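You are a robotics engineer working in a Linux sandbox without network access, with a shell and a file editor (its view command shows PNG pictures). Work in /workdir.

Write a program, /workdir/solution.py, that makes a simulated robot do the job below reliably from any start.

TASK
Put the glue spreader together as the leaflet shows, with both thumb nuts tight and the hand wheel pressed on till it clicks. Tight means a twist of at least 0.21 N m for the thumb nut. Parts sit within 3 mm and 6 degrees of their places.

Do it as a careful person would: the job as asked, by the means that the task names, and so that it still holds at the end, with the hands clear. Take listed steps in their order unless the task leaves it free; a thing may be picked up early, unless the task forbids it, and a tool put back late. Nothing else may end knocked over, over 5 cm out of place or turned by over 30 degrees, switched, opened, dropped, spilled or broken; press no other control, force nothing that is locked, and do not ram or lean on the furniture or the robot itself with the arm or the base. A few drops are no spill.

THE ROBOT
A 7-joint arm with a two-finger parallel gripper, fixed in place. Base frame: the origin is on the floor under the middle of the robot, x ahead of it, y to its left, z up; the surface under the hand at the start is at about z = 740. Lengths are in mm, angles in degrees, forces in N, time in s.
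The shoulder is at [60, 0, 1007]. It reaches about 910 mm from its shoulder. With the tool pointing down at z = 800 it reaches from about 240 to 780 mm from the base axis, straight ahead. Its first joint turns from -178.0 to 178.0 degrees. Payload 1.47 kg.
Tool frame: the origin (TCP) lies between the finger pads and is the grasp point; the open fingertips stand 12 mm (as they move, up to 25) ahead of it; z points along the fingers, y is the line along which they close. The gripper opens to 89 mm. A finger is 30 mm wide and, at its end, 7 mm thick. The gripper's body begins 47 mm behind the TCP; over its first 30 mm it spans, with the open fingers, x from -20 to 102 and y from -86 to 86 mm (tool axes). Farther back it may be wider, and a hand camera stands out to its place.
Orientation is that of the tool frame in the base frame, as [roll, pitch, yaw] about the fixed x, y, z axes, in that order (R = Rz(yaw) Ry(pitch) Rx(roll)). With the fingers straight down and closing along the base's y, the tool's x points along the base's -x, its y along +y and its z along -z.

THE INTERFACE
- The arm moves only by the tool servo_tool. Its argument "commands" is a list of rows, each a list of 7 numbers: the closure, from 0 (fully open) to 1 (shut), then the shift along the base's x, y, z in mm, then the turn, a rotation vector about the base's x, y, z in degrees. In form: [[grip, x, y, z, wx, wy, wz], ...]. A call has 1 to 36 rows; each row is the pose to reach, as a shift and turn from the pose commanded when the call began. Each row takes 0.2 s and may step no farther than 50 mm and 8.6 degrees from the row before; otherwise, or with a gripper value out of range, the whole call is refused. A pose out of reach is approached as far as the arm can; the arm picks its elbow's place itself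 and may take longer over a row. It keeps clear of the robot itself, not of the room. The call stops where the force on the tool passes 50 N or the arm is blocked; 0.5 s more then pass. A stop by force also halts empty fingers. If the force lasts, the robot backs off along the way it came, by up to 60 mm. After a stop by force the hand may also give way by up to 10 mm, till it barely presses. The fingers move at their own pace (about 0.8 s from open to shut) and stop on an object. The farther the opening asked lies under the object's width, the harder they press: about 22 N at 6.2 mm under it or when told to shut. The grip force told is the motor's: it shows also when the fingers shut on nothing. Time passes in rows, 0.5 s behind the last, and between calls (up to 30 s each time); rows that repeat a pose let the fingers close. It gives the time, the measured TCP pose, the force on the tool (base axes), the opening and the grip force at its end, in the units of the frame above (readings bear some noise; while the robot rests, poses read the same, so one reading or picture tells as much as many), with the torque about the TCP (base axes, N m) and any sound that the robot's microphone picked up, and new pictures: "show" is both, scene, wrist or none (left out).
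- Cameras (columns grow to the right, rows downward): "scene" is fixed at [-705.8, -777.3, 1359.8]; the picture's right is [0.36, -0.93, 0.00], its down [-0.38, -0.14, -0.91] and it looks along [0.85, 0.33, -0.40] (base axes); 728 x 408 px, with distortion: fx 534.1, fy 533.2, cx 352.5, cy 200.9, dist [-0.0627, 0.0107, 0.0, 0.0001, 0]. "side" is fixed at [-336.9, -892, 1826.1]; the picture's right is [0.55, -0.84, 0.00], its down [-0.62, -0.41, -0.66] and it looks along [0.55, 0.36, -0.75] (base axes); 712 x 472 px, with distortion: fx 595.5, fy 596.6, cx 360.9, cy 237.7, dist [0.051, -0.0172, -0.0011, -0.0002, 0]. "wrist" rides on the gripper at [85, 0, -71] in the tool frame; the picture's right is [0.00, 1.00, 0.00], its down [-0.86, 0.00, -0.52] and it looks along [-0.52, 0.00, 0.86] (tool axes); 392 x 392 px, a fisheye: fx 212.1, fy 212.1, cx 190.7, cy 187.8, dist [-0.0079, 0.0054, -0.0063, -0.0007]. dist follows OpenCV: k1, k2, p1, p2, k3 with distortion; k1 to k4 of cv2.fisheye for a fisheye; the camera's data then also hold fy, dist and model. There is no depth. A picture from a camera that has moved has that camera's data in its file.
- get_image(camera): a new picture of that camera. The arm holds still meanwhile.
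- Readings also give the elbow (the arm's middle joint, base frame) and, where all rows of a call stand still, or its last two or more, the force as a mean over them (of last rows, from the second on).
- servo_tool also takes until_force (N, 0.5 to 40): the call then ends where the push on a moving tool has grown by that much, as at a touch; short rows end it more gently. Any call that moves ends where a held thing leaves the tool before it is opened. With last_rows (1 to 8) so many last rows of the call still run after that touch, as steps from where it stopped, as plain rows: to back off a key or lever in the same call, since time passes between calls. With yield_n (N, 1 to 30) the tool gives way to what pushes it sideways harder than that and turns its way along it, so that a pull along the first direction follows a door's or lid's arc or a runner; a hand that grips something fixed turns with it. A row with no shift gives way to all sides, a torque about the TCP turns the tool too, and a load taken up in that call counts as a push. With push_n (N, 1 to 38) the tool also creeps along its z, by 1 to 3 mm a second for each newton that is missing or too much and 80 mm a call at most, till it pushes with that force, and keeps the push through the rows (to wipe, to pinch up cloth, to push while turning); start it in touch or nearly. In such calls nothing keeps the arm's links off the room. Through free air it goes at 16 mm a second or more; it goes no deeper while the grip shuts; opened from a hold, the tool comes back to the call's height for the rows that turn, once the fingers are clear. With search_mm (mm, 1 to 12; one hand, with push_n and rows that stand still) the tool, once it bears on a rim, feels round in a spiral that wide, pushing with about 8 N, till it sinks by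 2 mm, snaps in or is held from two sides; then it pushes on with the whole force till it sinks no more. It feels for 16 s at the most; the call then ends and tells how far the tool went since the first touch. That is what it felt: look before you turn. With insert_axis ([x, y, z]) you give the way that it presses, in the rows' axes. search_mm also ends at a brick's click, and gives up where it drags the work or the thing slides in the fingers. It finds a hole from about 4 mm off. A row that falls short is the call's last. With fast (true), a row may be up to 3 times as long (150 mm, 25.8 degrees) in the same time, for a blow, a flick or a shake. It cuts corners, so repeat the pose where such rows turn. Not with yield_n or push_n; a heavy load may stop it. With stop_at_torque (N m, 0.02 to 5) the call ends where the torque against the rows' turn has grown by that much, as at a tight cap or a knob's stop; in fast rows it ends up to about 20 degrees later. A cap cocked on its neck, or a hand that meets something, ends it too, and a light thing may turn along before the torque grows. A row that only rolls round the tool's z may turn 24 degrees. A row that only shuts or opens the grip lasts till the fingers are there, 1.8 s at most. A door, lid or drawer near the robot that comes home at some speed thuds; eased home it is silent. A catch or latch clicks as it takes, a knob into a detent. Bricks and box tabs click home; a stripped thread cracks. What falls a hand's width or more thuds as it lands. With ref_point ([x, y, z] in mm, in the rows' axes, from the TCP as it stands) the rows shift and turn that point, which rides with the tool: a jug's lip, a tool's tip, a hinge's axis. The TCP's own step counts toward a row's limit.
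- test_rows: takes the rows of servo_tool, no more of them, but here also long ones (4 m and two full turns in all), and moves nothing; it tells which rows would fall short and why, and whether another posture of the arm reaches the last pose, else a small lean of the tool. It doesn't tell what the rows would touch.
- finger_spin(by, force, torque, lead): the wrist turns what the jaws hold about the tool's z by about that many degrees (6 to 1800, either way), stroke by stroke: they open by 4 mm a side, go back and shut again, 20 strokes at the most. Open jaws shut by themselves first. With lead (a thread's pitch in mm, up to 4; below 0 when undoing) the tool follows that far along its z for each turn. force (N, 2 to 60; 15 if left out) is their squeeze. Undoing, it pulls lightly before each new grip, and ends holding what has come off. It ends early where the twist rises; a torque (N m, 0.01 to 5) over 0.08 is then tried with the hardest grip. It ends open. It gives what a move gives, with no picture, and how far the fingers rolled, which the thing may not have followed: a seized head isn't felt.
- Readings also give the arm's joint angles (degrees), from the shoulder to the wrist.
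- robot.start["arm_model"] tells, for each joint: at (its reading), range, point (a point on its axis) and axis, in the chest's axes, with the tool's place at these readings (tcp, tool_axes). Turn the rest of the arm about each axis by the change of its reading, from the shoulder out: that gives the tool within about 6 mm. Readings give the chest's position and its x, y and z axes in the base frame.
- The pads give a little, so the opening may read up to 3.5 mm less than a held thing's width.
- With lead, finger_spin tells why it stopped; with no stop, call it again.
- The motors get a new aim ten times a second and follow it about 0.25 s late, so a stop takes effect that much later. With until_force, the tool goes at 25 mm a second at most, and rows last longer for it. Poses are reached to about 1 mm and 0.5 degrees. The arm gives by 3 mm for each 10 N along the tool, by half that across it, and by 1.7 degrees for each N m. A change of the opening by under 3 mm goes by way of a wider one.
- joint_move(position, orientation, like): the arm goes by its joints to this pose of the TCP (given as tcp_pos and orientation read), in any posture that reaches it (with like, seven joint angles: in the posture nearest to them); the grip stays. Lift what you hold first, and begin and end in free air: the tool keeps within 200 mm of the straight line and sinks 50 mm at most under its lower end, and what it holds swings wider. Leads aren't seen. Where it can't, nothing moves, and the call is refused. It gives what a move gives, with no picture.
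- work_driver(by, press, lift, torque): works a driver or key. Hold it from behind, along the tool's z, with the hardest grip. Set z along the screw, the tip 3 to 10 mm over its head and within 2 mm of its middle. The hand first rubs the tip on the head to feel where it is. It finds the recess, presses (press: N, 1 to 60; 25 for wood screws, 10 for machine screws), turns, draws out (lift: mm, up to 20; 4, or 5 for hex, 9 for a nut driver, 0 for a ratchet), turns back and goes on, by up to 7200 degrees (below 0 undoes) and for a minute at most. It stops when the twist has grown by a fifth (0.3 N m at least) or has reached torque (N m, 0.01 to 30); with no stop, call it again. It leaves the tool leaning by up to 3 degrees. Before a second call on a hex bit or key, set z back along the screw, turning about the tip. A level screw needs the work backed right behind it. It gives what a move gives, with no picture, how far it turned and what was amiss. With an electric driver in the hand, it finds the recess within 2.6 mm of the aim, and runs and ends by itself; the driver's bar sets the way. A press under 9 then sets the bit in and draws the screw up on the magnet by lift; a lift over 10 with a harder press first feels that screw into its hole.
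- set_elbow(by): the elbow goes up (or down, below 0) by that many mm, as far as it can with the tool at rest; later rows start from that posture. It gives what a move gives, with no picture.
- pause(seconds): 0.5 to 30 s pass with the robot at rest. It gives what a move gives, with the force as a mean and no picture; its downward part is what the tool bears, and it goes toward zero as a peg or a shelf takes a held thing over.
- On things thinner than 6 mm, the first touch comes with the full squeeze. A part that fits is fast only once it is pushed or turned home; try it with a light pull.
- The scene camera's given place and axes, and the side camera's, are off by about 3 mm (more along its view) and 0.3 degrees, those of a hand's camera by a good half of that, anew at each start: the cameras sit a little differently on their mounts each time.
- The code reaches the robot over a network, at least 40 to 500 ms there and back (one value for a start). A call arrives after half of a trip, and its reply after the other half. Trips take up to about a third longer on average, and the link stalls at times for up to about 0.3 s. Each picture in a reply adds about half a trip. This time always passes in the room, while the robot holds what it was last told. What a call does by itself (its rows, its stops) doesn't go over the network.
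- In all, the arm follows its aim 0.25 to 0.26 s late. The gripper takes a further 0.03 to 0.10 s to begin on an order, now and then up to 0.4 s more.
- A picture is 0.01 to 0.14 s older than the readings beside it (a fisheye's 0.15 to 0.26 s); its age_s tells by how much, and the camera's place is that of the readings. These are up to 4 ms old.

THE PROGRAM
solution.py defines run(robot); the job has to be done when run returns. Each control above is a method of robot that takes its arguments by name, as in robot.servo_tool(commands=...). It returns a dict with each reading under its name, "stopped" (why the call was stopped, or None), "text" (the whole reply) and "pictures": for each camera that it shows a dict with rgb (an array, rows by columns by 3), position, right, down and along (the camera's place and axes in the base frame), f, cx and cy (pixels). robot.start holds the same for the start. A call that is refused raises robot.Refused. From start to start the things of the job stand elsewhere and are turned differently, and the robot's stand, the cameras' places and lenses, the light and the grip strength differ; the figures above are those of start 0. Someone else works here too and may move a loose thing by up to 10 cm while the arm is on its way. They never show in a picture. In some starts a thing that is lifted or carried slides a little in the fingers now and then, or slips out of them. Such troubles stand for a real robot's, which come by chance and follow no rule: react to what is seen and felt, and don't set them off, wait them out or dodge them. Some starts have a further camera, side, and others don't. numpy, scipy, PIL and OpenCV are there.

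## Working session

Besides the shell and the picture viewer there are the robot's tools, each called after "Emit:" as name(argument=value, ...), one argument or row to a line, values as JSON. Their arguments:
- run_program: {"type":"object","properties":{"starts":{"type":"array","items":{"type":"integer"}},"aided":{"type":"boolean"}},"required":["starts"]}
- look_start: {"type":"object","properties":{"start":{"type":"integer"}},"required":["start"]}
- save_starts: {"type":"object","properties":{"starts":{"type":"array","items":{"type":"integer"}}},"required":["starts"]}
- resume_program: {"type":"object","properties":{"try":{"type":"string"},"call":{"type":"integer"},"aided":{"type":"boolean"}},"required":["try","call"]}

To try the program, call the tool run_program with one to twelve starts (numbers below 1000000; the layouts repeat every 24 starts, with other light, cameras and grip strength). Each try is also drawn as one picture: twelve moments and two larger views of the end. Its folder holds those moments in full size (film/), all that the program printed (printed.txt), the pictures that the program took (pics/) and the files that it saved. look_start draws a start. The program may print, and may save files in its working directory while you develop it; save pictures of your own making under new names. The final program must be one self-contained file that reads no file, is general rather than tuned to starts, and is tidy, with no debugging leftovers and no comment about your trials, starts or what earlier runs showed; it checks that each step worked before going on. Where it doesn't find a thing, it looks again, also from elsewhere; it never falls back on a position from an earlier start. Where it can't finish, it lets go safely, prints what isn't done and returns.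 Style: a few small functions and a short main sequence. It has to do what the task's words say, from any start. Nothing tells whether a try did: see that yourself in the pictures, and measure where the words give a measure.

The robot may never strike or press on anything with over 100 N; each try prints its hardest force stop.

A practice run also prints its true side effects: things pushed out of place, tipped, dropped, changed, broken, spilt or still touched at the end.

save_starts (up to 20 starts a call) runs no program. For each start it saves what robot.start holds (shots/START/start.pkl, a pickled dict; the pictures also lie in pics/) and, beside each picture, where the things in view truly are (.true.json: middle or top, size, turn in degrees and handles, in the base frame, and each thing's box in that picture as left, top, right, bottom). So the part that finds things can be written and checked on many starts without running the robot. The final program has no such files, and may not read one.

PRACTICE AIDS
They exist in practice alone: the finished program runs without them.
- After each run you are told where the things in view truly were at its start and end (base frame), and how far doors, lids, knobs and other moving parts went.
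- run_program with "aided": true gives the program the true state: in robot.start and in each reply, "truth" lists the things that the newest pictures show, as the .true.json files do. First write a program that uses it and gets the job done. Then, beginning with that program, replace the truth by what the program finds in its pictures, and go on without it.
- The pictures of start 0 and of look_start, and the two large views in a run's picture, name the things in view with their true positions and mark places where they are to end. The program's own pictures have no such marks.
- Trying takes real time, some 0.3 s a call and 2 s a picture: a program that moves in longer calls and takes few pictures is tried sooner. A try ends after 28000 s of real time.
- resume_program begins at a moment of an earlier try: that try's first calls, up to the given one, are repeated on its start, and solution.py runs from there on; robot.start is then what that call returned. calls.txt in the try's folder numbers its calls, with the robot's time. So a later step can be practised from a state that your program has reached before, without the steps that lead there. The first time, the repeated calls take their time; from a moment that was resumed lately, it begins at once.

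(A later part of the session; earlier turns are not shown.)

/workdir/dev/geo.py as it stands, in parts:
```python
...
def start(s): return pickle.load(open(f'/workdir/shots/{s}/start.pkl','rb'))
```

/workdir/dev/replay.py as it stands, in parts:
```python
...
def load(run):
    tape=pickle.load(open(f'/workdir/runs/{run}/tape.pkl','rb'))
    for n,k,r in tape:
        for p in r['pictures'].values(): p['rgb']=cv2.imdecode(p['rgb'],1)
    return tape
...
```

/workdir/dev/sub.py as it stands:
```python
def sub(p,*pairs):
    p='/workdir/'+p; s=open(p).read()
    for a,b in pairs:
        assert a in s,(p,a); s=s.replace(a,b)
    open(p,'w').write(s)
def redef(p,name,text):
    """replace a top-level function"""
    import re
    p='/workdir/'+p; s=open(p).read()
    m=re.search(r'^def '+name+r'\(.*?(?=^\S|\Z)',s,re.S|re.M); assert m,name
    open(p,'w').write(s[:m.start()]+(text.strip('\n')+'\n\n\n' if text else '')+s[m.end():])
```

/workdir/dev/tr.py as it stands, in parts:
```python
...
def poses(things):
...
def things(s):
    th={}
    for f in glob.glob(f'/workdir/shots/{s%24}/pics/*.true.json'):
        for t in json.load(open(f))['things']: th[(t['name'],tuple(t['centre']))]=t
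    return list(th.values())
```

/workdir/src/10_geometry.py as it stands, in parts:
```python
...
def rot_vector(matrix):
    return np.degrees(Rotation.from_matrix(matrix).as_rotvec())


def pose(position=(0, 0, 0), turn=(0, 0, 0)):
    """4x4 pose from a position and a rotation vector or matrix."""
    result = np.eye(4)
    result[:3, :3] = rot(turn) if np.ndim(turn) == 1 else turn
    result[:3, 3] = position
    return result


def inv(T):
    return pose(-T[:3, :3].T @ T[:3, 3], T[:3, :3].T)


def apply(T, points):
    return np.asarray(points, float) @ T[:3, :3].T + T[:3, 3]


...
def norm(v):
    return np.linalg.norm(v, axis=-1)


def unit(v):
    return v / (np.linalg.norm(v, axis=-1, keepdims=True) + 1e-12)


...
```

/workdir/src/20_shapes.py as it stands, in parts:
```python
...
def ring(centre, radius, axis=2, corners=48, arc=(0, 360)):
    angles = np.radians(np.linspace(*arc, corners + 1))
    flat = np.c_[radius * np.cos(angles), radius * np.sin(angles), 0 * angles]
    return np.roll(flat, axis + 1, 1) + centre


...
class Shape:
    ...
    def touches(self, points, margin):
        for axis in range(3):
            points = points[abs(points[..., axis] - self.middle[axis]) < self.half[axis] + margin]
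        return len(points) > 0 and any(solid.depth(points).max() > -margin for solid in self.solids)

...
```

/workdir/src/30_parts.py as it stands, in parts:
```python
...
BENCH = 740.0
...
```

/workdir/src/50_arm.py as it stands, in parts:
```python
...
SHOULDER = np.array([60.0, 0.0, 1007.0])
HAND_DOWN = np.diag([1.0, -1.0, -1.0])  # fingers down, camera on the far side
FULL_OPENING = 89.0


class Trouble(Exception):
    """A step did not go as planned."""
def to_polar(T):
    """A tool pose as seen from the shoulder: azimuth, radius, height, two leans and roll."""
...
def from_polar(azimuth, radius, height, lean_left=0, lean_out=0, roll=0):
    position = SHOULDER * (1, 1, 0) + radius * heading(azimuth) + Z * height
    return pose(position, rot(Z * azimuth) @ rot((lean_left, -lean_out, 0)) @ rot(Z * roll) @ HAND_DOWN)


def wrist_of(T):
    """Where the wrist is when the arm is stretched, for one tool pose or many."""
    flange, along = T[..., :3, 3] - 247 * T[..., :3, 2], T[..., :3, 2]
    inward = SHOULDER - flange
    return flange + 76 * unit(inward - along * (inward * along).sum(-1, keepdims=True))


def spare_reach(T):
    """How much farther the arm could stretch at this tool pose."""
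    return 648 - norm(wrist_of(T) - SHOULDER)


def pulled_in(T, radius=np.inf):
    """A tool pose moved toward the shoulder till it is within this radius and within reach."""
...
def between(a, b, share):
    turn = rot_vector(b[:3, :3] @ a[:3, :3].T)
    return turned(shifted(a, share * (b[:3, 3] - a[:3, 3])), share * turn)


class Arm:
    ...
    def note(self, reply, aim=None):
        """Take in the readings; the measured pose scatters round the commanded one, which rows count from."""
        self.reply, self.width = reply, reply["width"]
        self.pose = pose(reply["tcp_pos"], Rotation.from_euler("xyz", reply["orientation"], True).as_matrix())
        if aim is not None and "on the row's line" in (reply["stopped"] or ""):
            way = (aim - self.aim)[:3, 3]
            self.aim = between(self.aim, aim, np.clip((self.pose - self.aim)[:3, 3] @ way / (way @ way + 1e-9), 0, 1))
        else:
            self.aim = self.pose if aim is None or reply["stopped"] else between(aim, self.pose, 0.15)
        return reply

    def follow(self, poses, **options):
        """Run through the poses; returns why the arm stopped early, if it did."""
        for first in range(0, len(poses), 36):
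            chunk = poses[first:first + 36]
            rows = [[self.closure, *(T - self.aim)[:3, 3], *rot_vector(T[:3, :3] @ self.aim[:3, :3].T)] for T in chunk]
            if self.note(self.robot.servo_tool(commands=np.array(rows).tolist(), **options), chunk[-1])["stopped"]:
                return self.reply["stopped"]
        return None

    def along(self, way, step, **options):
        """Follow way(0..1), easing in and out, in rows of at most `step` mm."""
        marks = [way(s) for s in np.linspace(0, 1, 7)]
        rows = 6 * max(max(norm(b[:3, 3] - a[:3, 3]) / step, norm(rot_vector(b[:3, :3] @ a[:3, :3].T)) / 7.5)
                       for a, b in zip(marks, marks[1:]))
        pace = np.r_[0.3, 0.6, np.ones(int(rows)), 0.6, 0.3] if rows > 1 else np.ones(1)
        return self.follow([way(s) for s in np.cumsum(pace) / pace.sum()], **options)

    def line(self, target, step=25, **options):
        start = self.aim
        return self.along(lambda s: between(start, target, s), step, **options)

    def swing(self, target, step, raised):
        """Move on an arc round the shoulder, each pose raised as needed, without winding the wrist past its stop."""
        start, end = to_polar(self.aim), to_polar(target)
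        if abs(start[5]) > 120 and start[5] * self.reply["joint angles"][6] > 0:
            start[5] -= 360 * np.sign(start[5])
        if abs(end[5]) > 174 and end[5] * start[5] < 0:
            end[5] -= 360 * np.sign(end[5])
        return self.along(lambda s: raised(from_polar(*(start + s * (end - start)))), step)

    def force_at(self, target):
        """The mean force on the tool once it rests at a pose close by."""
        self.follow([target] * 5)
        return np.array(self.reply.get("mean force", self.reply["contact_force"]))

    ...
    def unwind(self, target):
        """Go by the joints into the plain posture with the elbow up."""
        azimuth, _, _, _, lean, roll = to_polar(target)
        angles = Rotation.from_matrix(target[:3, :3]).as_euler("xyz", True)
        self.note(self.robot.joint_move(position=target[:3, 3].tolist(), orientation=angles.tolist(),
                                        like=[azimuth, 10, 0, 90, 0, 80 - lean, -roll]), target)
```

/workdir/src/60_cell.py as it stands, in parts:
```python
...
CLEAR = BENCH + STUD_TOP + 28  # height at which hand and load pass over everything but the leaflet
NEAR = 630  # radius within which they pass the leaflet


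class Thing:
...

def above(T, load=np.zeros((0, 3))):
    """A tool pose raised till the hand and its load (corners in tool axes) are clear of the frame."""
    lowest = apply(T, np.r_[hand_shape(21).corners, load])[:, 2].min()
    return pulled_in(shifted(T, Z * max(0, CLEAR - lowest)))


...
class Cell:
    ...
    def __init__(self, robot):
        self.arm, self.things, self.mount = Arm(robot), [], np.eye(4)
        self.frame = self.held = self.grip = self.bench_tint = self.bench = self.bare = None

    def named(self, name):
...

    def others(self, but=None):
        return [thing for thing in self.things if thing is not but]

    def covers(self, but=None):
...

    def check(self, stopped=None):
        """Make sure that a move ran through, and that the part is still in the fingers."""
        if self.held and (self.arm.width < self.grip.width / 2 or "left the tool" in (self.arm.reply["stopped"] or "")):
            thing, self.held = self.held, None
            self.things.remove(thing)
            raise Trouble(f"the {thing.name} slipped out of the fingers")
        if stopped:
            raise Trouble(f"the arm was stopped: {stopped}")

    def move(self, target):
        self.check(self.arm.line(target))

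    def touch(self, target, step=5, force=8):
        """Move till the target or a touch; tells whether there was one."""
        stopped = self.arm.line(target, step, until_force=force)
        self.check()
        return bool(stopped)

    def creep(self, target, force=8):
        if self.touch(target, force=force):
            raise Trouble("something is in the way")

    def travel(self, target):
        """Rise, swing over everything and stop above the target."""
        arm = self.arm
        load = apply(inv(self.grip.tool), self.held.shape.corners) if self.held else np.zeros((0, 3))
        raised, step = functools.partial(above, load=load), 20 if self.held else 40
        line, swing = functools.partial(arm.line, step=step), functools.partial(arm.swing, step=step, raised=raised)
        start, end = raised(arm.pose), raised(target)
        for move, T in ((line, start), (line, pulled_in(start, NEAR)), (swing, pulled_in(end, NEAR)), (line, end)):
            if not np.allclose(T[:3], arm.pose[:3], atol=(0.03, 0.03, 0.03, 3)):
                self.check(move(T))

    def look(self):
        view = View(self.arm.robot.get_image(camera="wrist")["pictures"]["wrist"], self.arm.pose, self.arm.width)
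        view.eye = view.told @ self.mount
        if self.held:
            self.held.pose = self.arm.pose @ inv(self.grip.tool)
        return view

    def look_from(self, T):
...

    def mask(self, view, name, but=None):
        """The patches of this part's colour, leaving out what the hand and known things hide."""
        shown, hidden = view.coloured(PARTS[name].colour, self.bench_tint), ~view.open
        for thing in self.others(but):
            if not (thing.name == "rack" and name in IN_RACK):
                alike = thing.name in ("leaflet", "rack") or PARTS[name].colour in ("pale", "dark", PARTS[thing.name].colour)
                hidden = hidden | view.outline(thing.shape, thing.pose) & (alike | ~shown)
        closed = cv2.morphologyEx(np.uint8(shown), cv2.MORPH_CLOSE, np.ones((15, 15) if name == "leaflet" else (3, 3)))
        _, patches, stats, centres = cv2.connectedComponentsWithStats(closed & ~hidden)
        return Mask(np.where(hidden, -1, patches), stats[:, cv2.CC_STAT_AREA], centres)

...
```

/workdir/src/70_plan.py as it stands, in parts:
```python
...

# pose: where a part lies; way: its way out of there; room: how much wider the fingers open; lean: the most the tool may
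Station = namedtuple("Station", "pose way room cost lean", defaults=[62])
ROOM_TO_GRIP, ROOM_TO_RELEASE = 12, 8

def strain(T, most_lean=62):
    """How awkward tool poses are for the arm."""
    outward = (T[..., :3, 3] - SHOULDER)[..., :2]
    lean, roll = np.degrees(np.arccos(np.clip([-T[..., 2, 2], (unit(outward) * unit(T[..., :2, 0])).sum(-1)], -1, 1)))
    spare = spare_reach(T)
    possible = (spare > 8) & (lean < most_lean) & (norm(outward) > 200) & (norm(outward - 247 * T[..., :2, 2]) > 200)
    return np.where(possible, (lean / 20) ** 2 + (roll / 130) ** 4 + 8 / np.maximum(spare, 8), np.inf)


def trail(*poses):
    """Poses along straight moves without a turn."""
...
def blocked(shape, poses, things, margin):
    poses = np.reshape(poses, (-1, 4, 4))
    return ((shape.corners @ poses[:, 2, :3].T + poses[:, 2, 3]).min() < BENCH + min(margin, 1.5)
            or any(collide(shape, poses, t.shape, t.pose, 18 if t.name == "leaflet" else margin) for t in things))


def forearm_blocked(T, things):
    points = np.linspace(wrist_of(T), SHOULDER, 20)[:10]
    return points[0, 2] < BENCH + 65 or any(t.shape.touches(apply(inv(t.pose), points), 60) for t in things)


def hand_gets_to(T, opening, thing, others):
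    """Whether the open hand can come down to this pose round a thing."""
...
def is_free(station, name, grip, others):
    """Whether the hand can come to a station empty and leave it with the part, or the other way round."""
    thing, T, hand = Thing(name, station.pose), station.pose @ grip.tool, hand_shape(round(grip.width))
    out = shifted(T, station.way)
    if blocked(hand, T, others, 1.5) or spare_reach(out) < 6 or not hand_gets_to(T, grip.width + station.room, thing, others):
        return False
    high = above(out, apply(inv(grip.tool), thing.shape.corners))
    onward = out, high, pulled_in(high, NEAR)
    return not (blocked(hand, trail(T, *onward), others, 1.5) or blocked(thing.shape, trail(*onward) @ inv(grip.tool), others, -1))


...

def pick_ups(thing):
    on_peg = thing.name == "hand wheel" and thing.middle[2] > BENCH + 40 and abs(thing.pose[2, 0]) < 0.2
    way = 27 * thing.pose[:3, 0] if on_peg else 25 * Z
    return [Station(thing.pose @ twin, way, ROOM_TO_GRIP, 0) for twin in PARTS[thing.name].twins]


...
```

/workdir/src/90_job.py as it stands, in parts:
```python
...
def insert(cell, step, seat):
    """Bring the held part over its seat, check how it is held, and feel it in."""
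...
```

```bash
cd /workdir && grep -h -o "out of reach.*" runs/01[5-8]*/log.txt | cut -c1-220 | sort | uniq -c | sort -rn | head; grep -h -B3 -A3 "out of reach" runs/018*/log.txt | cut -c1-330 | head -40; cat dev/replay.py; grep -h -o "stopped: [^[]*" runs/01[5-8]*/log.txt | cut -c1-150 | sed 's/[0-9.]\+/N/g' | sort | uniq -c | sort -rn | head -20
```

```text
      1 out of reach, approached as far as the arm can: row 8 (row 8: joint 3, 7 at its end (1 is at the shoulder); short by 8.0 mm and 7.0 degrees) hardest press of base, trunk or arm so far: 53 N stops so far: 2
      1 out of reach, approached as far as the arm can: row 8 (row 8: joint 3, 7 at its end (1 is at the shoulder); short by 5.0 mm and 3.0 degrees) hardest press of base, trunk or arm so far: 53 N stops so far: 1
      1 out of reach, approached as far as the arm can: row 8 (row 8: joint 1 at its end (1 is at the shoulder); short by 19.0 mm and 6.0 degrees)
      1 out of reach, approached as far as the arm can: row 7 (row 7: joint 1 at its end (1 is at the shoulder); short by 6.0 mm and 0.0 degrees)
      1 out of reach, approached as far as the arm can: row 5 (row 5: joint 1 at its end (1 is at the shoulder); short by 6.0 mm and 2.0 degrees)
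      1 out of reach, approached as far as the arm can: row 5 (row 5: joint 1 at its end (1 is at the shoulder); short by 20.0 mm and 6.0 degrees)
      1 out of reach, approached as far as the arm can: row 4 (row 4: joint 1 at its end (1 is at the shoulder); short by 11.0 mm and 3.0 degrees)
      1 out of reach, approached as far as the arm can: row 31 (row 31: joint 1 at its end (1 is at the shoulder); short by 6.0 mm and 0.0 degrees)
      1 out of reach, approached as far as the arm can: row 3 (row 3: joint 1 at its end (1 is at the shoulder); short by 15.0 mm and 4.0 degrees)
      1 out of reach, approached as far as the arm can: row 24 (row 24: joint 3, 5 at its end (1 is at the shoulder); short by 3.0 mm and 4.0 degrees)
   #202 t=407 servo 36r g1.00 d[0.3, 0.0, 162.3] {'until_force': 20} -> [478.0, 235.7, 973.6] F [0.1, -0.3, -0.5] w 3.0
>> set_down
  plan[set_down] tool [ 38.13 -27.99  48.4 ] z [-0.01  0.   -1.  ] w 2 c2.3 [ 81. 554. 788.   0.  -0. -36.]
   #203 t=411 servo 28r g1.00 d[-331.7, 311.4, -0.1]  -> [312.8, 460.3, 974.7] F [0.0, -0.5, -0.1] w 3.0 out of reach, approached as far as the arm can: row 18 (row 18: joint 1 at its end (1 is at the shoulder); short by 19.0 mm and 6.0 degrees)
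   #204 t=412 servo 5r g1.00 d[-24.9, 13.0, -0.2]  -> [312.2, 461.5, 975.5] F [-0.7, -0.2, -1.7] w 3.0 out of reach, approached as far as the arm can: row 2 (row 2: joint 1 at its end (1 is at the shoulder); short by 7.0 mm and 2.0 degrees)
   #205 t=414 servo 36r g1.00 d[-24.2, 12.5, -166.0] {'until_force': 5} -> [310.8, 462.5, 953.2] F [0.0, 0.8, -1.0] w 3.0 out of reach, approached as far as the arm can: row 7 (row 7: joint 1 at its end (1 is at the shoulder); short by 6.0 mm and 0.0 degrees)
>> get_clear
   #206 t=422 servo 36r g1.00 d[110.7, -57.1, 116.3] {'until_force': 20} -> [420.0, 405.6, 1068.9] F [-0.2, 0.4, -0.9] w 3.0
   #207 t=426 servo 10r g1.00 d[7.6, -3.8, 11.2] {'until_force': 20} -> [428.4, 401.1, 1080.2] F [-0.4, 0.0, -1.3] w 3.0
>> set_down
  plan[set_down] tool [ 38.13 -27.99  48.4 ] z [-0.01  0.   -1.  ] w 2 c2.3 [ 81. 554. 788.   0.  -0. -36.]
   #208 t=427 servo 14r g1.00 d[-181.7, 93.9, -17.8]  -> [379.9, 437.0, 1075.3] F [0.1, 0.4, -1.1] w 3.0 out of reach, approached as far as the arm can: row 5 (row 5: joint 1 at its end (1 is at the shoulder); short by 6.0 mm and 2.0 degrees)
   #209 t=429 servo 6r g1.00 d[-35.0, 16.5, -15.3]  -> [362.3, 444.9, 1067.2] F [0.5, -0.3, -0.7] w 3.0 out of reach, approached as far as the arm can: row 4 (row 4: joint 1 at its end (1 is at the shoulder); short by 11.0 mm and 3.0 degrees)
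   #210 t=437 servo 36r g1.00 d[-29.1, 13.8, -165.6] {'until_force': 5} -> [331.6, 458.4, 901.7] F [-0.4, -1.2, 0.6] w 3.0
>> get_clear
   #211 t=445 servo 36r g1.00 d[117.6, -56.5, 108.8] {'until_force': 20} -> [450.5, 401.9, 1011.3] F [-0.1, 0.5, -0.8] w 3.0
   #212 t=448 servo 12r g1.00 d[13.4, -6.5, 23.7] {'until_force': 20} -> [464.3, 395.7, 1035.0] F [-0.4, 0.6, 0.2] w 3.0
>> set_down
  plan[set_down] tool [ 38.13 -27.99  48.4 ] z [-0.01  0.   -1.  ] w 2 c2.3 [ 81. 554. 788.   0.  -0. -36.]
   #213 t=451 servo 15r g1.00 d[-204.8, 98.2, -12.0]  -> [375.8, 450.3, 1029.7] F [-0.4, 0.9, 0.0] w 3.0 out of reach, approached as far as the arm can: row 8 (row 8: joint 1 at its end (1 is at the shoulder); short by 19.0 mm and 6.0 degrees)
   #214 t=452 servo 5r g1.00 d[-34.4, 14.5, -8.4]  -> [366.3, 453.8, 1027.2] F [-0.1, -1.2, -0.7] w 3.0 out of reach, approached as far as the arm can: row 3 (row 3: joint 1 at its end (1 is at the shoulder); short by 15.0 mm and 4.0 degrees)
   #215 t=459 servo 36r g1.00 d[-30.4, 12.9, -164.4] {'until_force': 5} -> [342.8, 464.2, 890.7] F [-1.1, 0.1, -1.5] w 3.0 out of reach, approached as far as the arm can: row 31 (row 31: joint 1 at its end (1 is at the shoulder); short by 6.0 mm and 0.0 degrees)
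>> get_clear
   #216 t=467 servo 36r g1.00 d[120.1, -50.8, 109.8] {'until_force': 20} -> [461.7, 412.8, 1001.2] F [-0.1, 0.1, -1.4] w 3.0
   #217 t=471 servo 14r g1.00 d[19.9, -8.3, 31.1] {'until_force': 20} -> [482.3, 404.6, 1031.5] F [-0.8, -0.2, 0.3] w 3.0
>> set_down
  plan[set_down] tool [ 38.13 -27.99  48.4 ] z [-0.01  0.   -1.  ] w 2 c2.3 [ 81. 554. 788.   0.  -0. -36.]
   #218 t=473 servo 15r g1.00 d[-217.0, 91.9, -13.0]  -> [438.4, 433.2, 1030.2] F [0.1, 0.4, -1.8] w 3.0 out of reach, approached as far as the arm can: row 5 (row 5: joint 1 at its end (1 is at the shoulder); short by 20.0 mm and 6.0 degrees)
   #219 t=475 servo 6r g1.00 d[-43.7, 17.1, -8.5]  -> [394.5, 448.8, 1021.5] F [0.6, 0.3, -0.5] w 3.0
   #220 t=483 servo 36r g1.00 d[-34.3, 13.6, -163.6] {'until_force': 5} -> [359.5, 462.9, 858.5] F [0.1, -0.9, -0.3] w 3.0
>> get_clear
--
   #222 t=496 servo 17r g1.00 d[28.9, -11.4, 43.7] {'until_force': 20} -> [511.4, 402.4, 1008.8] F [-0.7, -0.2, 0.2] w 3.0
>> set_down
  plan[set_down] tool [ 38.13 -27.99  48.4 ] z [-0.01  0.   -1.  ] w 2 c2.3 [ 81. 554. 788.   0.  -0. -36.]
   #223 t=497 servo 16r g1.00 d[-235.5, 93.4, -10.3]  -> [504.7, 407.4, 1008.9] F [0.4, 0.4, -0.9] w 3.0 out of reach, approached as far as the arm can: row 2 (row 2: joint 1 at its end (1 is at the shoulder); short by 8.0 mm and 2.0 degrees)
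   #224 t=499 servo 6r g1.00 d[-53.7, 21.0, -5.3]  -> [450.8, 427.5, 1003.8] F [-0.2, 0.3, -0.6] w 3.0
   #225 t=507 servo 36r g1.00 d[-42.1, 16.6, -161.2] {'until_force': 5} -> [408.9, 445.6, 842.0] F [-1.0, 0.7, -0.7] w 3.0
>> get_clear
--
import sys,glob,pickle,cv2,numpy as np
def load(run):
    tape=pickle.load(open(f'/workdir/runs/{run}/tape.pkl','rb'))
    for n,k,r in tape:
        for p in r['pictures'].values(): p['rgb']=cv2.imdecode(p['rgb'],1)
    return tape
class End(BaseException): pass
class Replay:
    class Refused(Exception): pass
    def __init__(s,tape,stop=None): s.tape=tape; s.start=tape[0][2]; s.i=0; s.stop=stop or len(tape)
    def __getattr__(s,n):
        def f(**k):
            s.i+=1
            if s.i>=s.stop or s.tape[s.i][0]!=n: raise End(f'tape ends at {s.i}')
            return s.tape[s.i][2]
        return f
if __name__=='__main__':
    _LOGNAME='/workdir/dev/replay.txt'; _TAPENAME='/dev/null'
    open('/workdir/dev/all.py','w').write(''.join(open(f).read() for f in sorted(glob.glob('/workdir/src/*.py'))+['/workdir/dev/hook.py']))
    exec(compile(open('/workdir/dev/all.py').read(),'/workdir/dev/all.py','exec'))
    try: run(Replay(load(sys.argv[1]),int(sys.argv[2]) if sys.argv[2:] else None))
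    except End as e: print(e)
     14 stopped: the twist at the wrist rose to the torque asked for
      4 stopped: {stopped}")
      4 stopped: stopped in row N: the held thing left the tool; the commanded pose is now the measured one
      1 stopped: stopped in row N: the force on the tool passed its limit at N N (the readings are from after the stop); the commanded pose is now the measu
```

```bash
cd /workdir && export OMP_NUM_THREADS=1 OPENBLAS_NUM_THREADS=1 && cat > dev/joints.py <<'E'
import sys,pickle,numpy as np,glob
for d in sorted(sum((glob.glob(f'/workdir/runs/{a}*') for a in sys.argv[1:]),[])):
    tape=pickle.load(open(d+'/tape.pkl','rb')); J=np.array([r['joint angles'] for n,k,r in tape if 'joint angles' in r])[3:]
    print(d.split('/')[-1],len(J),J.min(0).round(),J.max(0).round(),(abs(J[:,[0,2,4]]).max(1)>145).sum())
E
python3 dev/joints.py 015 016 017 018; python3 -c "
import pickle
s=pickle.load(open('/workdir/shots/0/start.pkl','rb'))
print([(j['range']) for j in s['arm_model']['joints']] if isinstance(s['arm_model'],dict) and 'joints' in s['arm_model'] else s['arm_model'])"; grep -h "joint" runs/018_start28/log.txt | grep -v "out of reach" | cut -c1-250 | head
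```

```text
015_start24 206 [ -31.  -81. -148.   40.  -79.   19. -138.] [156.  72. -20. 148.  59.  99. 169.] 11
015_start26 71 [ -65.  -25.   -1.   77.  -15.   22. -121.] [-19.  41.  44. 135.  18.  74. 130.] 0
015_start27 77 [ -56.  -32.   17.   58.  -40.   22. -110.] [ -4.  54.  69. 132.  31.  85. 135.] 0
015_start28 98 [-122.  -53.   12.   44.  -58.   22. -164.] [ 13.  63. 143. 166.  50.  94.  99.] 0
015_start29 65 [ 16. -42. -68.  65. -38.  22. -98.] [ 89.  48.   4. 155.  19.  80. 137.] 0
015_start33 112 [ -16.  -57.  -70.   46.  -21.   14. -135.] [ 61.  61.   8. 180.  30.  87. 116.] 0
015_start34 19 [ -62.  -30.   24.   42.  -44.   21. -135.] [ -1.  64.  98. 133.  28.  91. 125.] 0
015_start37 27 [-132.  -62.   48.   56.   20.   23. -146.] [-14. -10. 133. 132.  61.  98. 103.] 0
015_start42 18 [-148.  -46.   20.   85.  -26.   22. -136.] [-16.  36. 134. 152.  40.  76. 104.] 4
015_start43 19 [ -38.  -25.   10.   75.  -21.   22. -127.] [  4.  44.  44. 134.  19.  76. 131.] 0
016_start24 334 [ -61.  -33.  -78.   39.  -30.   12. -139.] [ 34.  74.   5. 155.  57.  97. 165.] 0
017_start33 267 [ -64.  -46.  -70.   41.  -43.   21. -134.] [ 62.  65.  56. 173.  65.  90. 156.] 0
018_start25 195 [  67.  -81. -124.   71.  -82.   24. -140.] [176. -11. -37. 137. -16. 103. 147.] 37
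018_start28 169 [-149.  -64.  -78.   56. -156.  -41. -136.] [117.  79. 173. 162.  38. 117. 176.] 6
018_start32 537 [-156.  -61.  -26.   39. -116.  -16. -152.] [ 40.  69. 151. 154.  56.  95. 163.] 23
018_start35 359 [ -47.  -48. -118.   38. -122.  -31. -131.] [115.  71.  39. 166. 112.  90. 150.] 0
018_start36 242 [ -66.  -39.  -41.   41. -147.    3. -108.] [ 60.  78.  74. 155.  40. 102. 175.] 2
018_start45 730 [ -53.  -54. -163.   38.  -32.  -89. -146.] [152.  75.   1. 176. 176. 107. 166.] 17
{'at': [-97.72, -42.95, 54.18, 114.82, 33.69, 93.09, 129.74], 'range': [[-175.0, 175.0], [-116.0, 118.0], [-175.0, 175.0], [-3.0, 181.0], [-175.0, 175.0], [-95.0, 178.0], [-175.0, 175.0]], 'point': [[60.0, 0.0, 0.0], [60.0, 0.0, 0.0], [86.8, 197.8, 214.5], [126.0, 169.8, 235.4], [375.4, -62.9, 318.6], [375.4, -62.9, 318.6], [424.2, -121.3, 221.6]], 'axis': [[0.0, 0.0, 1.0], [0.9909, -0.1344, 0.0], [0.0916, 0.6751, 0.732], [0.6597, 0.5095, -0.5525], [0.6387, -0.7676, 0.0546], [0.7686, 0.6397, 0.0018], [0.0018, 0.0006, -1.0]], 'slides': [False, False, False, False, False, False, False], 'tcp': [424.5, -121.2, 71.8], 'tool_axes': [[-1.0, -0.0005, -0.0018], [-0.0005, 1.0, 0.0006], [0.0018, 0.0006, -1.0]]}
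   #3 t=7 joint   -> [371.9, 296.3, 1029.9] F [-0.3, -0.2, -0.3] w 88.9
   #40 t=112 joint   -> [409.9, 250.1, 1030.1] F [0.0, -0.3, -0.9] w 88.8
   #77 t=215 joint   -> [400.8, 262.1, 1030.1] F [0.1, -0.2, -0.2] w 88.8 hardest press of base, trunk or arm so far: 53 N stops so far: 1
   #114 t=317 joint   -> [401.8, 260.4, 1029.9] F [0.0, -0.4, -0.5] w 88.8 hardest press of base, trunk or arm so far: 53 N stops so far: 2
   #183 t=526 joint   -> [264.3, 378.9, 1029.6] F [0.1, 0.2, 0.4] w 88.8 hardest press of base, trunk or arm so far: 53 N stops so far: 2
   #218 t=622 joint   -> [265.0, 378.5, 1029.8] F [1.0, -0.7, 0.2] w 89.2 hardest press of base, trunk or arm so far: 53 N stops so far: 2
   #253 t=718 joint   -> [264.8, 378.1, 1029.7] F [-0.8, 0.8, 0.1] w 88.6 hardest press of base, trunk or arm so far: 53 N stops so far: 2
```

```bash
cd /workdir && cp -r src old/src_v2 && cat > /tmp/e1.py <<'E'
import sys; sys.path.insert(0,'/workdir/dev')
from sub import sub,redef
# ---- arm
s=open('/workdir/src/50_arm.py').read()
a=s.index('    def follow(self'); b=s.index('    def force_at(self')
s=s[:a]+'''    def follow(self, poses, **options):
        """Run through the poses; returns why the arm stopped early, if it did."""
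        for first in range(0, len(poses), 36):
            chunk = poses[first:first + 36]
            rows = [[self.closure, *(T - self.aim)[:3, 3], *rot_vector(T[:3, :3] @ self.aim[:3, :3].T)] for T in chunk]
            self.note(self.robot.servo_tool(commands=np.array(rows).tolist(), **options), chunk[-1])
            if self.stopped:
                break
        return self.stopped

    def along(self, poses, step, **options):
        """Follow a path, easing in and out, in rows of at most `step` mm."""
        path = [self.aim, *poses]
        legs = [max(norm((b - a)[:3, 3]) / step, norm(rot_vector(b[:3, :3] @ a[:3, :3].T)) / 7.5, 1e-6)
                for a, b in zip(path, path[1:])]
        pace = np.r_[0.3, 0.6, np.ones(int(sum(legs))), 0.6, 0.3] if sum(legs) > 1 else np.ones(1)
        marks = np.interp(np.cumsum(pace[:-1]) / pace.sum() * sum(legs), np.cumsum([0, *legs]), range(len(path)))
        return self.follow([between(path[int(m)], path[int(m) + 1], m % 1) for m in marks] + path[-1:], **options)

    def swing(self, target, step, raised):
        """Move on an arc round the shoulder, each pose raised as needed, without winding the wrist past its stop."""
        start, end = to_polar(self.aim), to_polar(target)
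        if abs(start[5]) > 120 and start[5] * self.joints[6] > 0:
            start[5] -= 360 * np.sign(start[5])
        if abs(end[5]) > 174 and end[5] * start[5] < 0:
            end[5] -= 360 * np.sign(end[5])
        return self.along([raised(from_polar(*polar)) for polar in np.linspace(start, end, 25)[1:]], step)

'''+s[b:]
open('/workdir/src/50_arm.py','w').write(s)
sub('src/50_arm.py',
('FULL_OPENING = 89.0\n','FULL_OPENING = 89.0\nOUT_OF_REACH = "out of reach"\n'),
('''        self.reply, self.width = reply, reply["width"]
''','''        self.reply, self.width, self.joints = reply, reply["width"], np.array(reply["joint angles"])
        self.stopped = reply["stopped"] or OUT_OF_REACH * (OUT_OF_REACH in reply["text"])
'''),
('''"on the row's line" in (reply["stopped"] or "")''','''"on the row's line" in self.stopped'''),
('''aim is None or reply["stopped"] else between(aim, self.pose, 0.15)
        return reply
''','''aim is None or self.stopped else between(aim, self.pose, 0.15)
        return self.stopped
'''),
('''        azimuth, _, _, _, lean, roll = to_polar(target)
        angles = Rotation.from_matrix(target[:3, :3]).as_euler("xyz", True)
        self.note(self.robot.joint_move(position=target[:3, 3].tolist(), orientation=angles.tolist(),
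                                        like=[azimuth, 10, 0, 90, 0, 80 - lean, -roll]), target)
''','''        azimuth, *_, roll = to_polar(target).tolist()
        angles = Rotation.from_matrix(target[:3, :3]).as_euler("xyz", True)
        return self.note(self.robot.joint_move(position=target[:3, 3].tolist(), orientation=angles.tolist(),
                                               like=[azimuth / 2, 0, 0, 110, 0, 70, -roll]), target)
'''))
E
python3 /tmp/e1.py; python3 -c "
import pickle
s=pickle.load(open('/workdir/shots/0/start.pkl','rb')); print([k for k in s]); print(s['stopped'], s['text'][:300])"; grep -h -A14 ">> press_on" runs/018_start35/log.txt runs/017_start33/log.txt | cut -c1-200; grep -h -B8 ">> press_on" runs/018_start35/log.txt | cut -c1-200
```

```text
['stopped', 'text', 't', 'tcp_pos', 'orientation', 'contact_force', 'ft_torque', 'width', 'grip_force', 'joint angles', 'elbow', 'chest position', 'chest axes', 'pictures', 'arm_model']
None t: 0.0
tcp_pos: [424.4, -120.9, 1078.8]
orientation: [180.0, 0.1, 180.0]
contact_force: [-1.0, -0.2, 0.5]
ft_torque: [0.0, 0.01, 0.01]
width: 88.5
grip_force: 0.1
joint angles: [-97.7, -42.9, 54.2, 114.8, 33.7, 93.1, 129.7]
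elbow: [125.3, 168.5, 1244.6]
chest position: [0.0, 0.1, 1007.1]
chest axes:
>> press_on
   #470 t=1622 servo 1r g1.00 d[0.3, 1.2, -0.0]  -> [465.6, -46.5, 821.6] F [-0.8, -1.2, -3.5] w 51.7
   #471 t=1623 servo 1r g1.00 d[0.4, 1.2, 0.0]  -> [465.6, -46.1, 821.8] F [-1.1, -3.0, -2.6] w 51.7
   #472 t=1624 servo 1r g1.00 d[0.4, 1.3, 0.0]  -> [466.3, -45.5, 821.3] F [-1.4, -4.8, -2.6] w 51.7 heard: snap
>> release
   #473 t=1626 servo 1r g0.28 d[0.0, 0.0, 0.0]  -> [466.1, -45.5, 821.2] F [0.0, 0.1, 0.2] w 64.0 mean force: [0.05, -0.13, -0.18]
   #474 t=1629 servo 12r g0.28 d[-6.7, -9.5, 43.2] {'until_force': 8} -> [459.6, -53.4, 865.4] F [-0.4, -0.3, -0.8] w 64.0
   #475 picture
  fit[check_seat] ['hand wheel'] match 0.56 moved [-0.66  0.38 -0.33] [-0.63 -0.15 -0.56] at [468.8  -43.47 797.61] -106.3
>> get_clear
   #476 t=1630 servo 1r g0.28 d[0.0, 0.0, 0.0]  -> [459.7, -53.5, 865.5] F [0.1, -0.6, -0.2] w 64.0 mean force: [-0.07, 0.34, -0.23]
   #477 t=1634 servo 13r g0.28 d[-6.4, -8.1, 44.2] {'until_force': 12} -> [453.9, -61.1, 909.5] F [0.4, 0.4, 0.6] w 64.0
   #478 t=1637 servo 12r g0.28 d[0.5, 0.7, 44.8] {'until_force': 12} -> [454.0, -60.4, 954.2] F [0.3, -0.1, 0.7] w 64.0
   #479 t=1641 servo 17r g0.28 d[31.1, -4.2, 75.9]  -> [485.3, -64.6, 1030.1] F [-0.1, -0.8, -0.8] w 64.0
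   #480 t=1642 servo 1r g0.00 d[0.0, 0.0, 0.0]  -> [485.3, -64.4, 1030.2] F [-1.1, -0.1, -0.4] w 89.2 mean force: [0.0, -0.08, -0.1]
--
>> press_on
   #346 t=1149 servo 1r g1.00 d[0.0, 1.2, 0.0]  -> [555.0, -142.7, 815.5] F [0.0, -2.3, -1.8] w 56.2
   #347 t=1150 servo 1r g1.00 d[0.1, 1.4, 0.0]  -> [555.4, -141.8, 815.1] F [-0.9, -4.1, -2.0] w 56.2 heard: snap
>> release
   #348 t=1151 servo 1r g0.28 d[0.0, 0.0, 0.0]  -> [555.6, -141.8, 815.0] F [0.2, -0.1, -0.1] w 64.0 mean force: [-0.09, -0.24, -0.23]
   #349 t=1154 servo 12r g0.28 d[-8.0, -6.5, 43.3] {'until_force': 8} -> [547.2, -145.9, 860.6] F [0.1, 0.2, 0.4] w 64.0
   #350 picture
  fit[check_seat] ['hand wheel'] match 0.60 moved [-0.9   0.33 -0.81] [ 0.45 -0.03  0.37] at [ 558.33 -139.76  797.26] -91.9
>> get_clear
   #351 t=1155 servo 1r g0.28 d[0.0, 0.0, 0.0]  -> [547.2, -145.8, 860.3] F [0.4, 0.5, -0.2] w 64.0 mean force: [-0.02, -0.41, -0.04]
   #352 t=1158 servo 13r g0.28 d[-8.3, -4.3, 44.9] {'until_force': 12} -> [540.2, -150.9, 905.0] F [0.2, 0.1, -0.3] w 64.0
   #353 t=1162 servo 14r g0.28 d[1.0, 0.2, 50.0] {'until_force': 12} -> [540.4, -150.8, 955.6] F [1.3, -0.2, 0.7] w 64.0
   #354 t=1165 servo 14r g0.28 d[-70.0, 22.1, 75.4]  -> [471.0, -128.3, 1030.3] F [0.1, -0.1, -0.1] w 64.0
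   #355 t=1167 servo 1r g0.00 d[0.0, 0.0, 0.0]  -> [471.0, -128.2, 1029.5] F [0.7, -0.8, -1.0] w 88.5 mean force: [0.05, -0.16, -0.07]
   #356 t=1169 joint   -> [470.6, -129.0, 1030.0] F [0.1, 0.0, 0.1] w 88.5
   #465 picture
  held hand wheel match0 0.12 best 0.50(10) shift [1.02 0.36 6.49] turn [ 0.   -2.28  0.  ]
  fit[insert] ['frame'] match 0.59 moved [-1.65 -0.13  0.  ] [ 0.    0.   -0.06] at [501.81  75.   740.  ] -105.8
   #466 t=1613 servo 33r g1.00 d[-0.1, 0.3, -148.2] {'until_force': 6} -> [458.8, -69.4, 822.0] F [0.4, 0.3, -0.8] w 51.7
>> feel_in 12 5
   #467 t=1615 servo 5r g1.00 d[0.0, 0.0, 0.0]  -> [458.8, -69.4, 821.9] F [0.6, -0.4, 0.0] w 51.7 mean force: [0.14, 0.09, -0.54]
   #468 t=1616 servo 1r g1.00 d[0.1, -0.1, -0.0]  -> [459.8, -69.3, 821.6] F [0.3, -0.7, 0.0] w 51.7
   #469 t=1621 servo 21r g1.00 d[6.2, 22.1, 0.1] {'until_force': 5} -> [465.5, -47.4, 821.5] F [0.3, 0.8, -2.1] w 51.7
>> press_on
```

```bash
cd /workdir && cat > /tmp/e2.py <<'E'
import sys; sys.path.insert(0,'/workdir/dev')
from sub import sub,redef
s=open('/workdir/src/60_cell.py').read()
a=s.index('    def check(self'); b=s.index('    def look(self')
s=s[:a]+'''    def check(self, stopped=None):
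        """Make sure that a move ran through, and that the part is still in the fingers."""
        if self.held and (self.arm.width < self.grip.width / 2 or "left the tool" in self.arm.stopped):
            thing, self.held = self.held, None
            self.things.remove(thing)
            raise Trouble(f"the {thing.name} slipped out of the fingers")
        if stopped:
            raise Trouble(f"the arm was stopped: {stopped}")

    def touch(self, target, step=5, force=8):
        """Move till the target or a touch; tells whether it ended early."""
        stopped = self.arm.along([target], step, until_force=force)
        self.check()
        return bool(stopped)

    def creep(self, target, force=8):
        if self.touch(target, force=force):
            raise Trouble("the hand is held up on its way")

    def raised(self, T, clear=CLEAR):
        return above(T, apply(inv(self.grip.tool), self.held.shape.corners) if self.held else NO_LOAD, clear)

    def glide(self, *poses):
        for T in poses:
            if not np.allclose(T[:3], self.arm.pose[:3], atol=(0.03, 0.03, 0.03, 3)):
                self.check(self.arm.along([T], self.pace))

    @property
    def pace(self):
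        return 20 if self.held else 40

    def unwind(self, target):
        """Bring the arm into its plain posture, in free air over the target."""
        start, end = (pulled_in(self.raised(T, CLEAR + 75), 500) for T in (self.arm.pose, target))
        stopped = self.arm.along([start], self.pace)
        self.check(stopped != OUT_OF_REACH and stopped)
        self.check(self.arm.unwind(end))

    def travel(self, target):
        """Rise, swing over everything and stop above the target."""
        start, end = self.raised(self.arm.pose), self.raised(target)
        self.glide(start, pulled_in(start, NEAR))
        stopped = self.arm.swing(pulled_in(end, NEAR), self.pace, self.raised)
        self.check(stopped != OUT_OF_REACH and stopped)
        if stopped or abs(self.arm.joints[:5:2]).max() > 145:
            self.unwind(end)
        self.glide(pulled_in(end, NEAR), end)

'''+s[b:]
open('/workdir/src/60_cell.py','w').write(s)
sub('src/60_cell.py',
('NEAR = 630  # radius within which they pass the leaflet\n','NEAR = 630  # radius within which they pass the leaflet\nNO_LOAD = np.zeros((0, 3))\n'),
('def above(T, load=np.zeros((0, 3))):','def above(T, load=NO_LOAD, clear=CLEAR):'),
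('max(0, CLEAR - lowest)','max(0, clear - lowest)'),
('''        self.arm, self.things, self.mount = Arm(robot), [], np.eye(4)
''','''        self.arm, self.things, self.mount = Arm(robot), [], np.eye(4)
        self.shunned = []  # tool poses in which a grasp has failed
'''),
('''    def others(self, but=None):
        return [thing for thing in self.things if thing is not but]
''','''    def others(self, *but):
        return [thing for thing in self.things if thing not in but]
'''),
('def mask(self, view, name, but=None):','def mask(self, view, name, *but):'),
('''        for thing in self.others(but):
            if not (thing.name == "rack"''','''        for thing in self.others(*but):
            if not (thing.name == "rack"'''),
)
sub('src/70_plan.py',
('''# pose: where a part lies; way: its way out of there; room: how much wider the fingers open; lean: the most the tool may
Station = namedtuple("Station", "pose way room cost lean", defaults=[62])''',
'''# pose: where a part lies; way: its way out of there; room: how much wider the fingers open; lean: the most the tool may
Station = namedtuple("Station", "pose way room cost lean shunned", defaults=[62, ()])'''),
('''    if blocked(hand, T, others, 1.5) or spare_reach(out) < 6 or not hand_gets_to(T, grip.width + station.room, thing, others):
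        return False
''','''    if (any(np.allclose(T[:3], bad[:3], atol=(0.2, 0.2, 0.2, 10)) for bad in station.shunned) or spare_reach(out) < 6
            or blocked(hand, T, others, 1.5) or not hand_gets_to(T, grip.width + station.room, thing, others)):
        return False
'''),
('def pick_ups(thing):','def pick_ups(thing, shunned=()):'),
('way, ROOM_TO_GRIP, 0) for twin','way, ROOM_TO_GRIP, 0, shunned=shunned) for twin'),
)
redef('src/70_plan.py','strain','''
def strain(T, most_lean=62):
    """How awkward tool poses are for the arm."""
    outward, along = (T[..., :3, 3] - SHOULDER)[..., :2], T[..., :2, 2]
    lean, roll = np.degrees(np.arccos(np.clip([-T[..., 2, 2], (unit(outward) * unit(T[..., :2, 0])).sum(-1)], -1, 1)))
    spare, flange = spare_reach(T), norm(outward - FLANGE * along)
    bent_back = np.maximum(0, lean * (unit(outward) * unit(along)).sum(-1) + 20 - flange / 10)
    possible = (spare > 8) & (lean < most_lean) & (norm(outward) > 200) & (flange > 200)
    return np.where(possible, (lean / 20) ** 2 + (roll / 130) ** 4 + (bent_back / 10) ** 2 + 8 / np.maximum(spare, 8), np.inf)
''')
redef('src/70_plan.py','forearm_blocked','''
def forearm_blocked(T, things):
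    points = np.r_[apply(T, ring(-FLANGE * Z, WRIST, corners=8)), np.linspace(wrist_of(T), SHOULDER, 20)[:10]]
    return points[:, 2].min() < BENCH + 65 or any(t.shape.touches(apply(inv(t.pose), points), 65) for t in things)
''')
sub('src/50_arm.py',
('FULL_OPENING = 89.0\n','FLANGE, WRIST = 247, 76  # the wrist lies this far behind the TCP, and this far off the tool\'s axis\nFULL_OPENING = 89.0\n'),
('- 247 * T','- FLANGE * T'),('flange + 76 *','flange + WRIST *'))
E
python3 /tmp/e2.py; export OMP_NUM_THREADS=1 OPENBLAS_NUM_THREADS=1; (python3 dev/lay.py 0 1 2 3 4 5 6 7 8 9 10 11 > /tmp/l1.txt &  python3 dev/lay.py 12 13 14 15 16 17 18 19 20 21 22 23 > /tmp/l2.txt; wait); cat /tmp/l1.txt /tmp/l2.txt
```

```text
0 L [566, 563] 10+4s
1 L [659, 479] DRAW -60 brid:15/15 c3 hand:45/16 c2 47+9s
2 L [488, 649] hand:33/17 c1 11+6s
3 - [649, 627] brid:22/22 c3 9+4s
4 L [254, 434] brid:22/22 c4 hand:7/30 c2 33+12s
5 - [383, 376] brid:15/15 c3 7+3s
6 L [592, 417] 6+4s
7 - [439, 298] park(bras r834 lean37 c3>r469 t0) brid:15/15 c3 5+4s
8 L [713, 536] DRAW -100 22+5s
9 - [512, 511] 6+2s
10 - [350, 473] brid:15/15 c3 9+3s
11 L [418, 494] park(pan r784 lean22 c3>r457 t0) 7+5s
12 L [600, 524] park(bras r840 lean52 c2>r530 t0) brid:30/30 c1 8+6s
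13 - [547, 663] bras:30/30 c1 brid:15/15 c9 7+6s
14 - [468, 464] park(tall r766 lean15 c1>r467 t0) 11+7s
15 L [577, 598] 16+6s
16 L [519, 697] DRAW 20 hand:45/16 c2 21+12s
17 - [518, 464] park(pan r756 lean22 c2>r471 t0) 8+4s
18 - [379, 386] 8+4s
19 L [422, 601] 10+4s
20 - [322, 502] 19+3s
21 L [536, 714] DRAW 40 park(hand r829 lean36 c1>r498 t0) 14+5s
22 L [583, 573] brid:7/7 c8 7+3s
23 - [575, 603] brid:22/22 c4 7+3s
```

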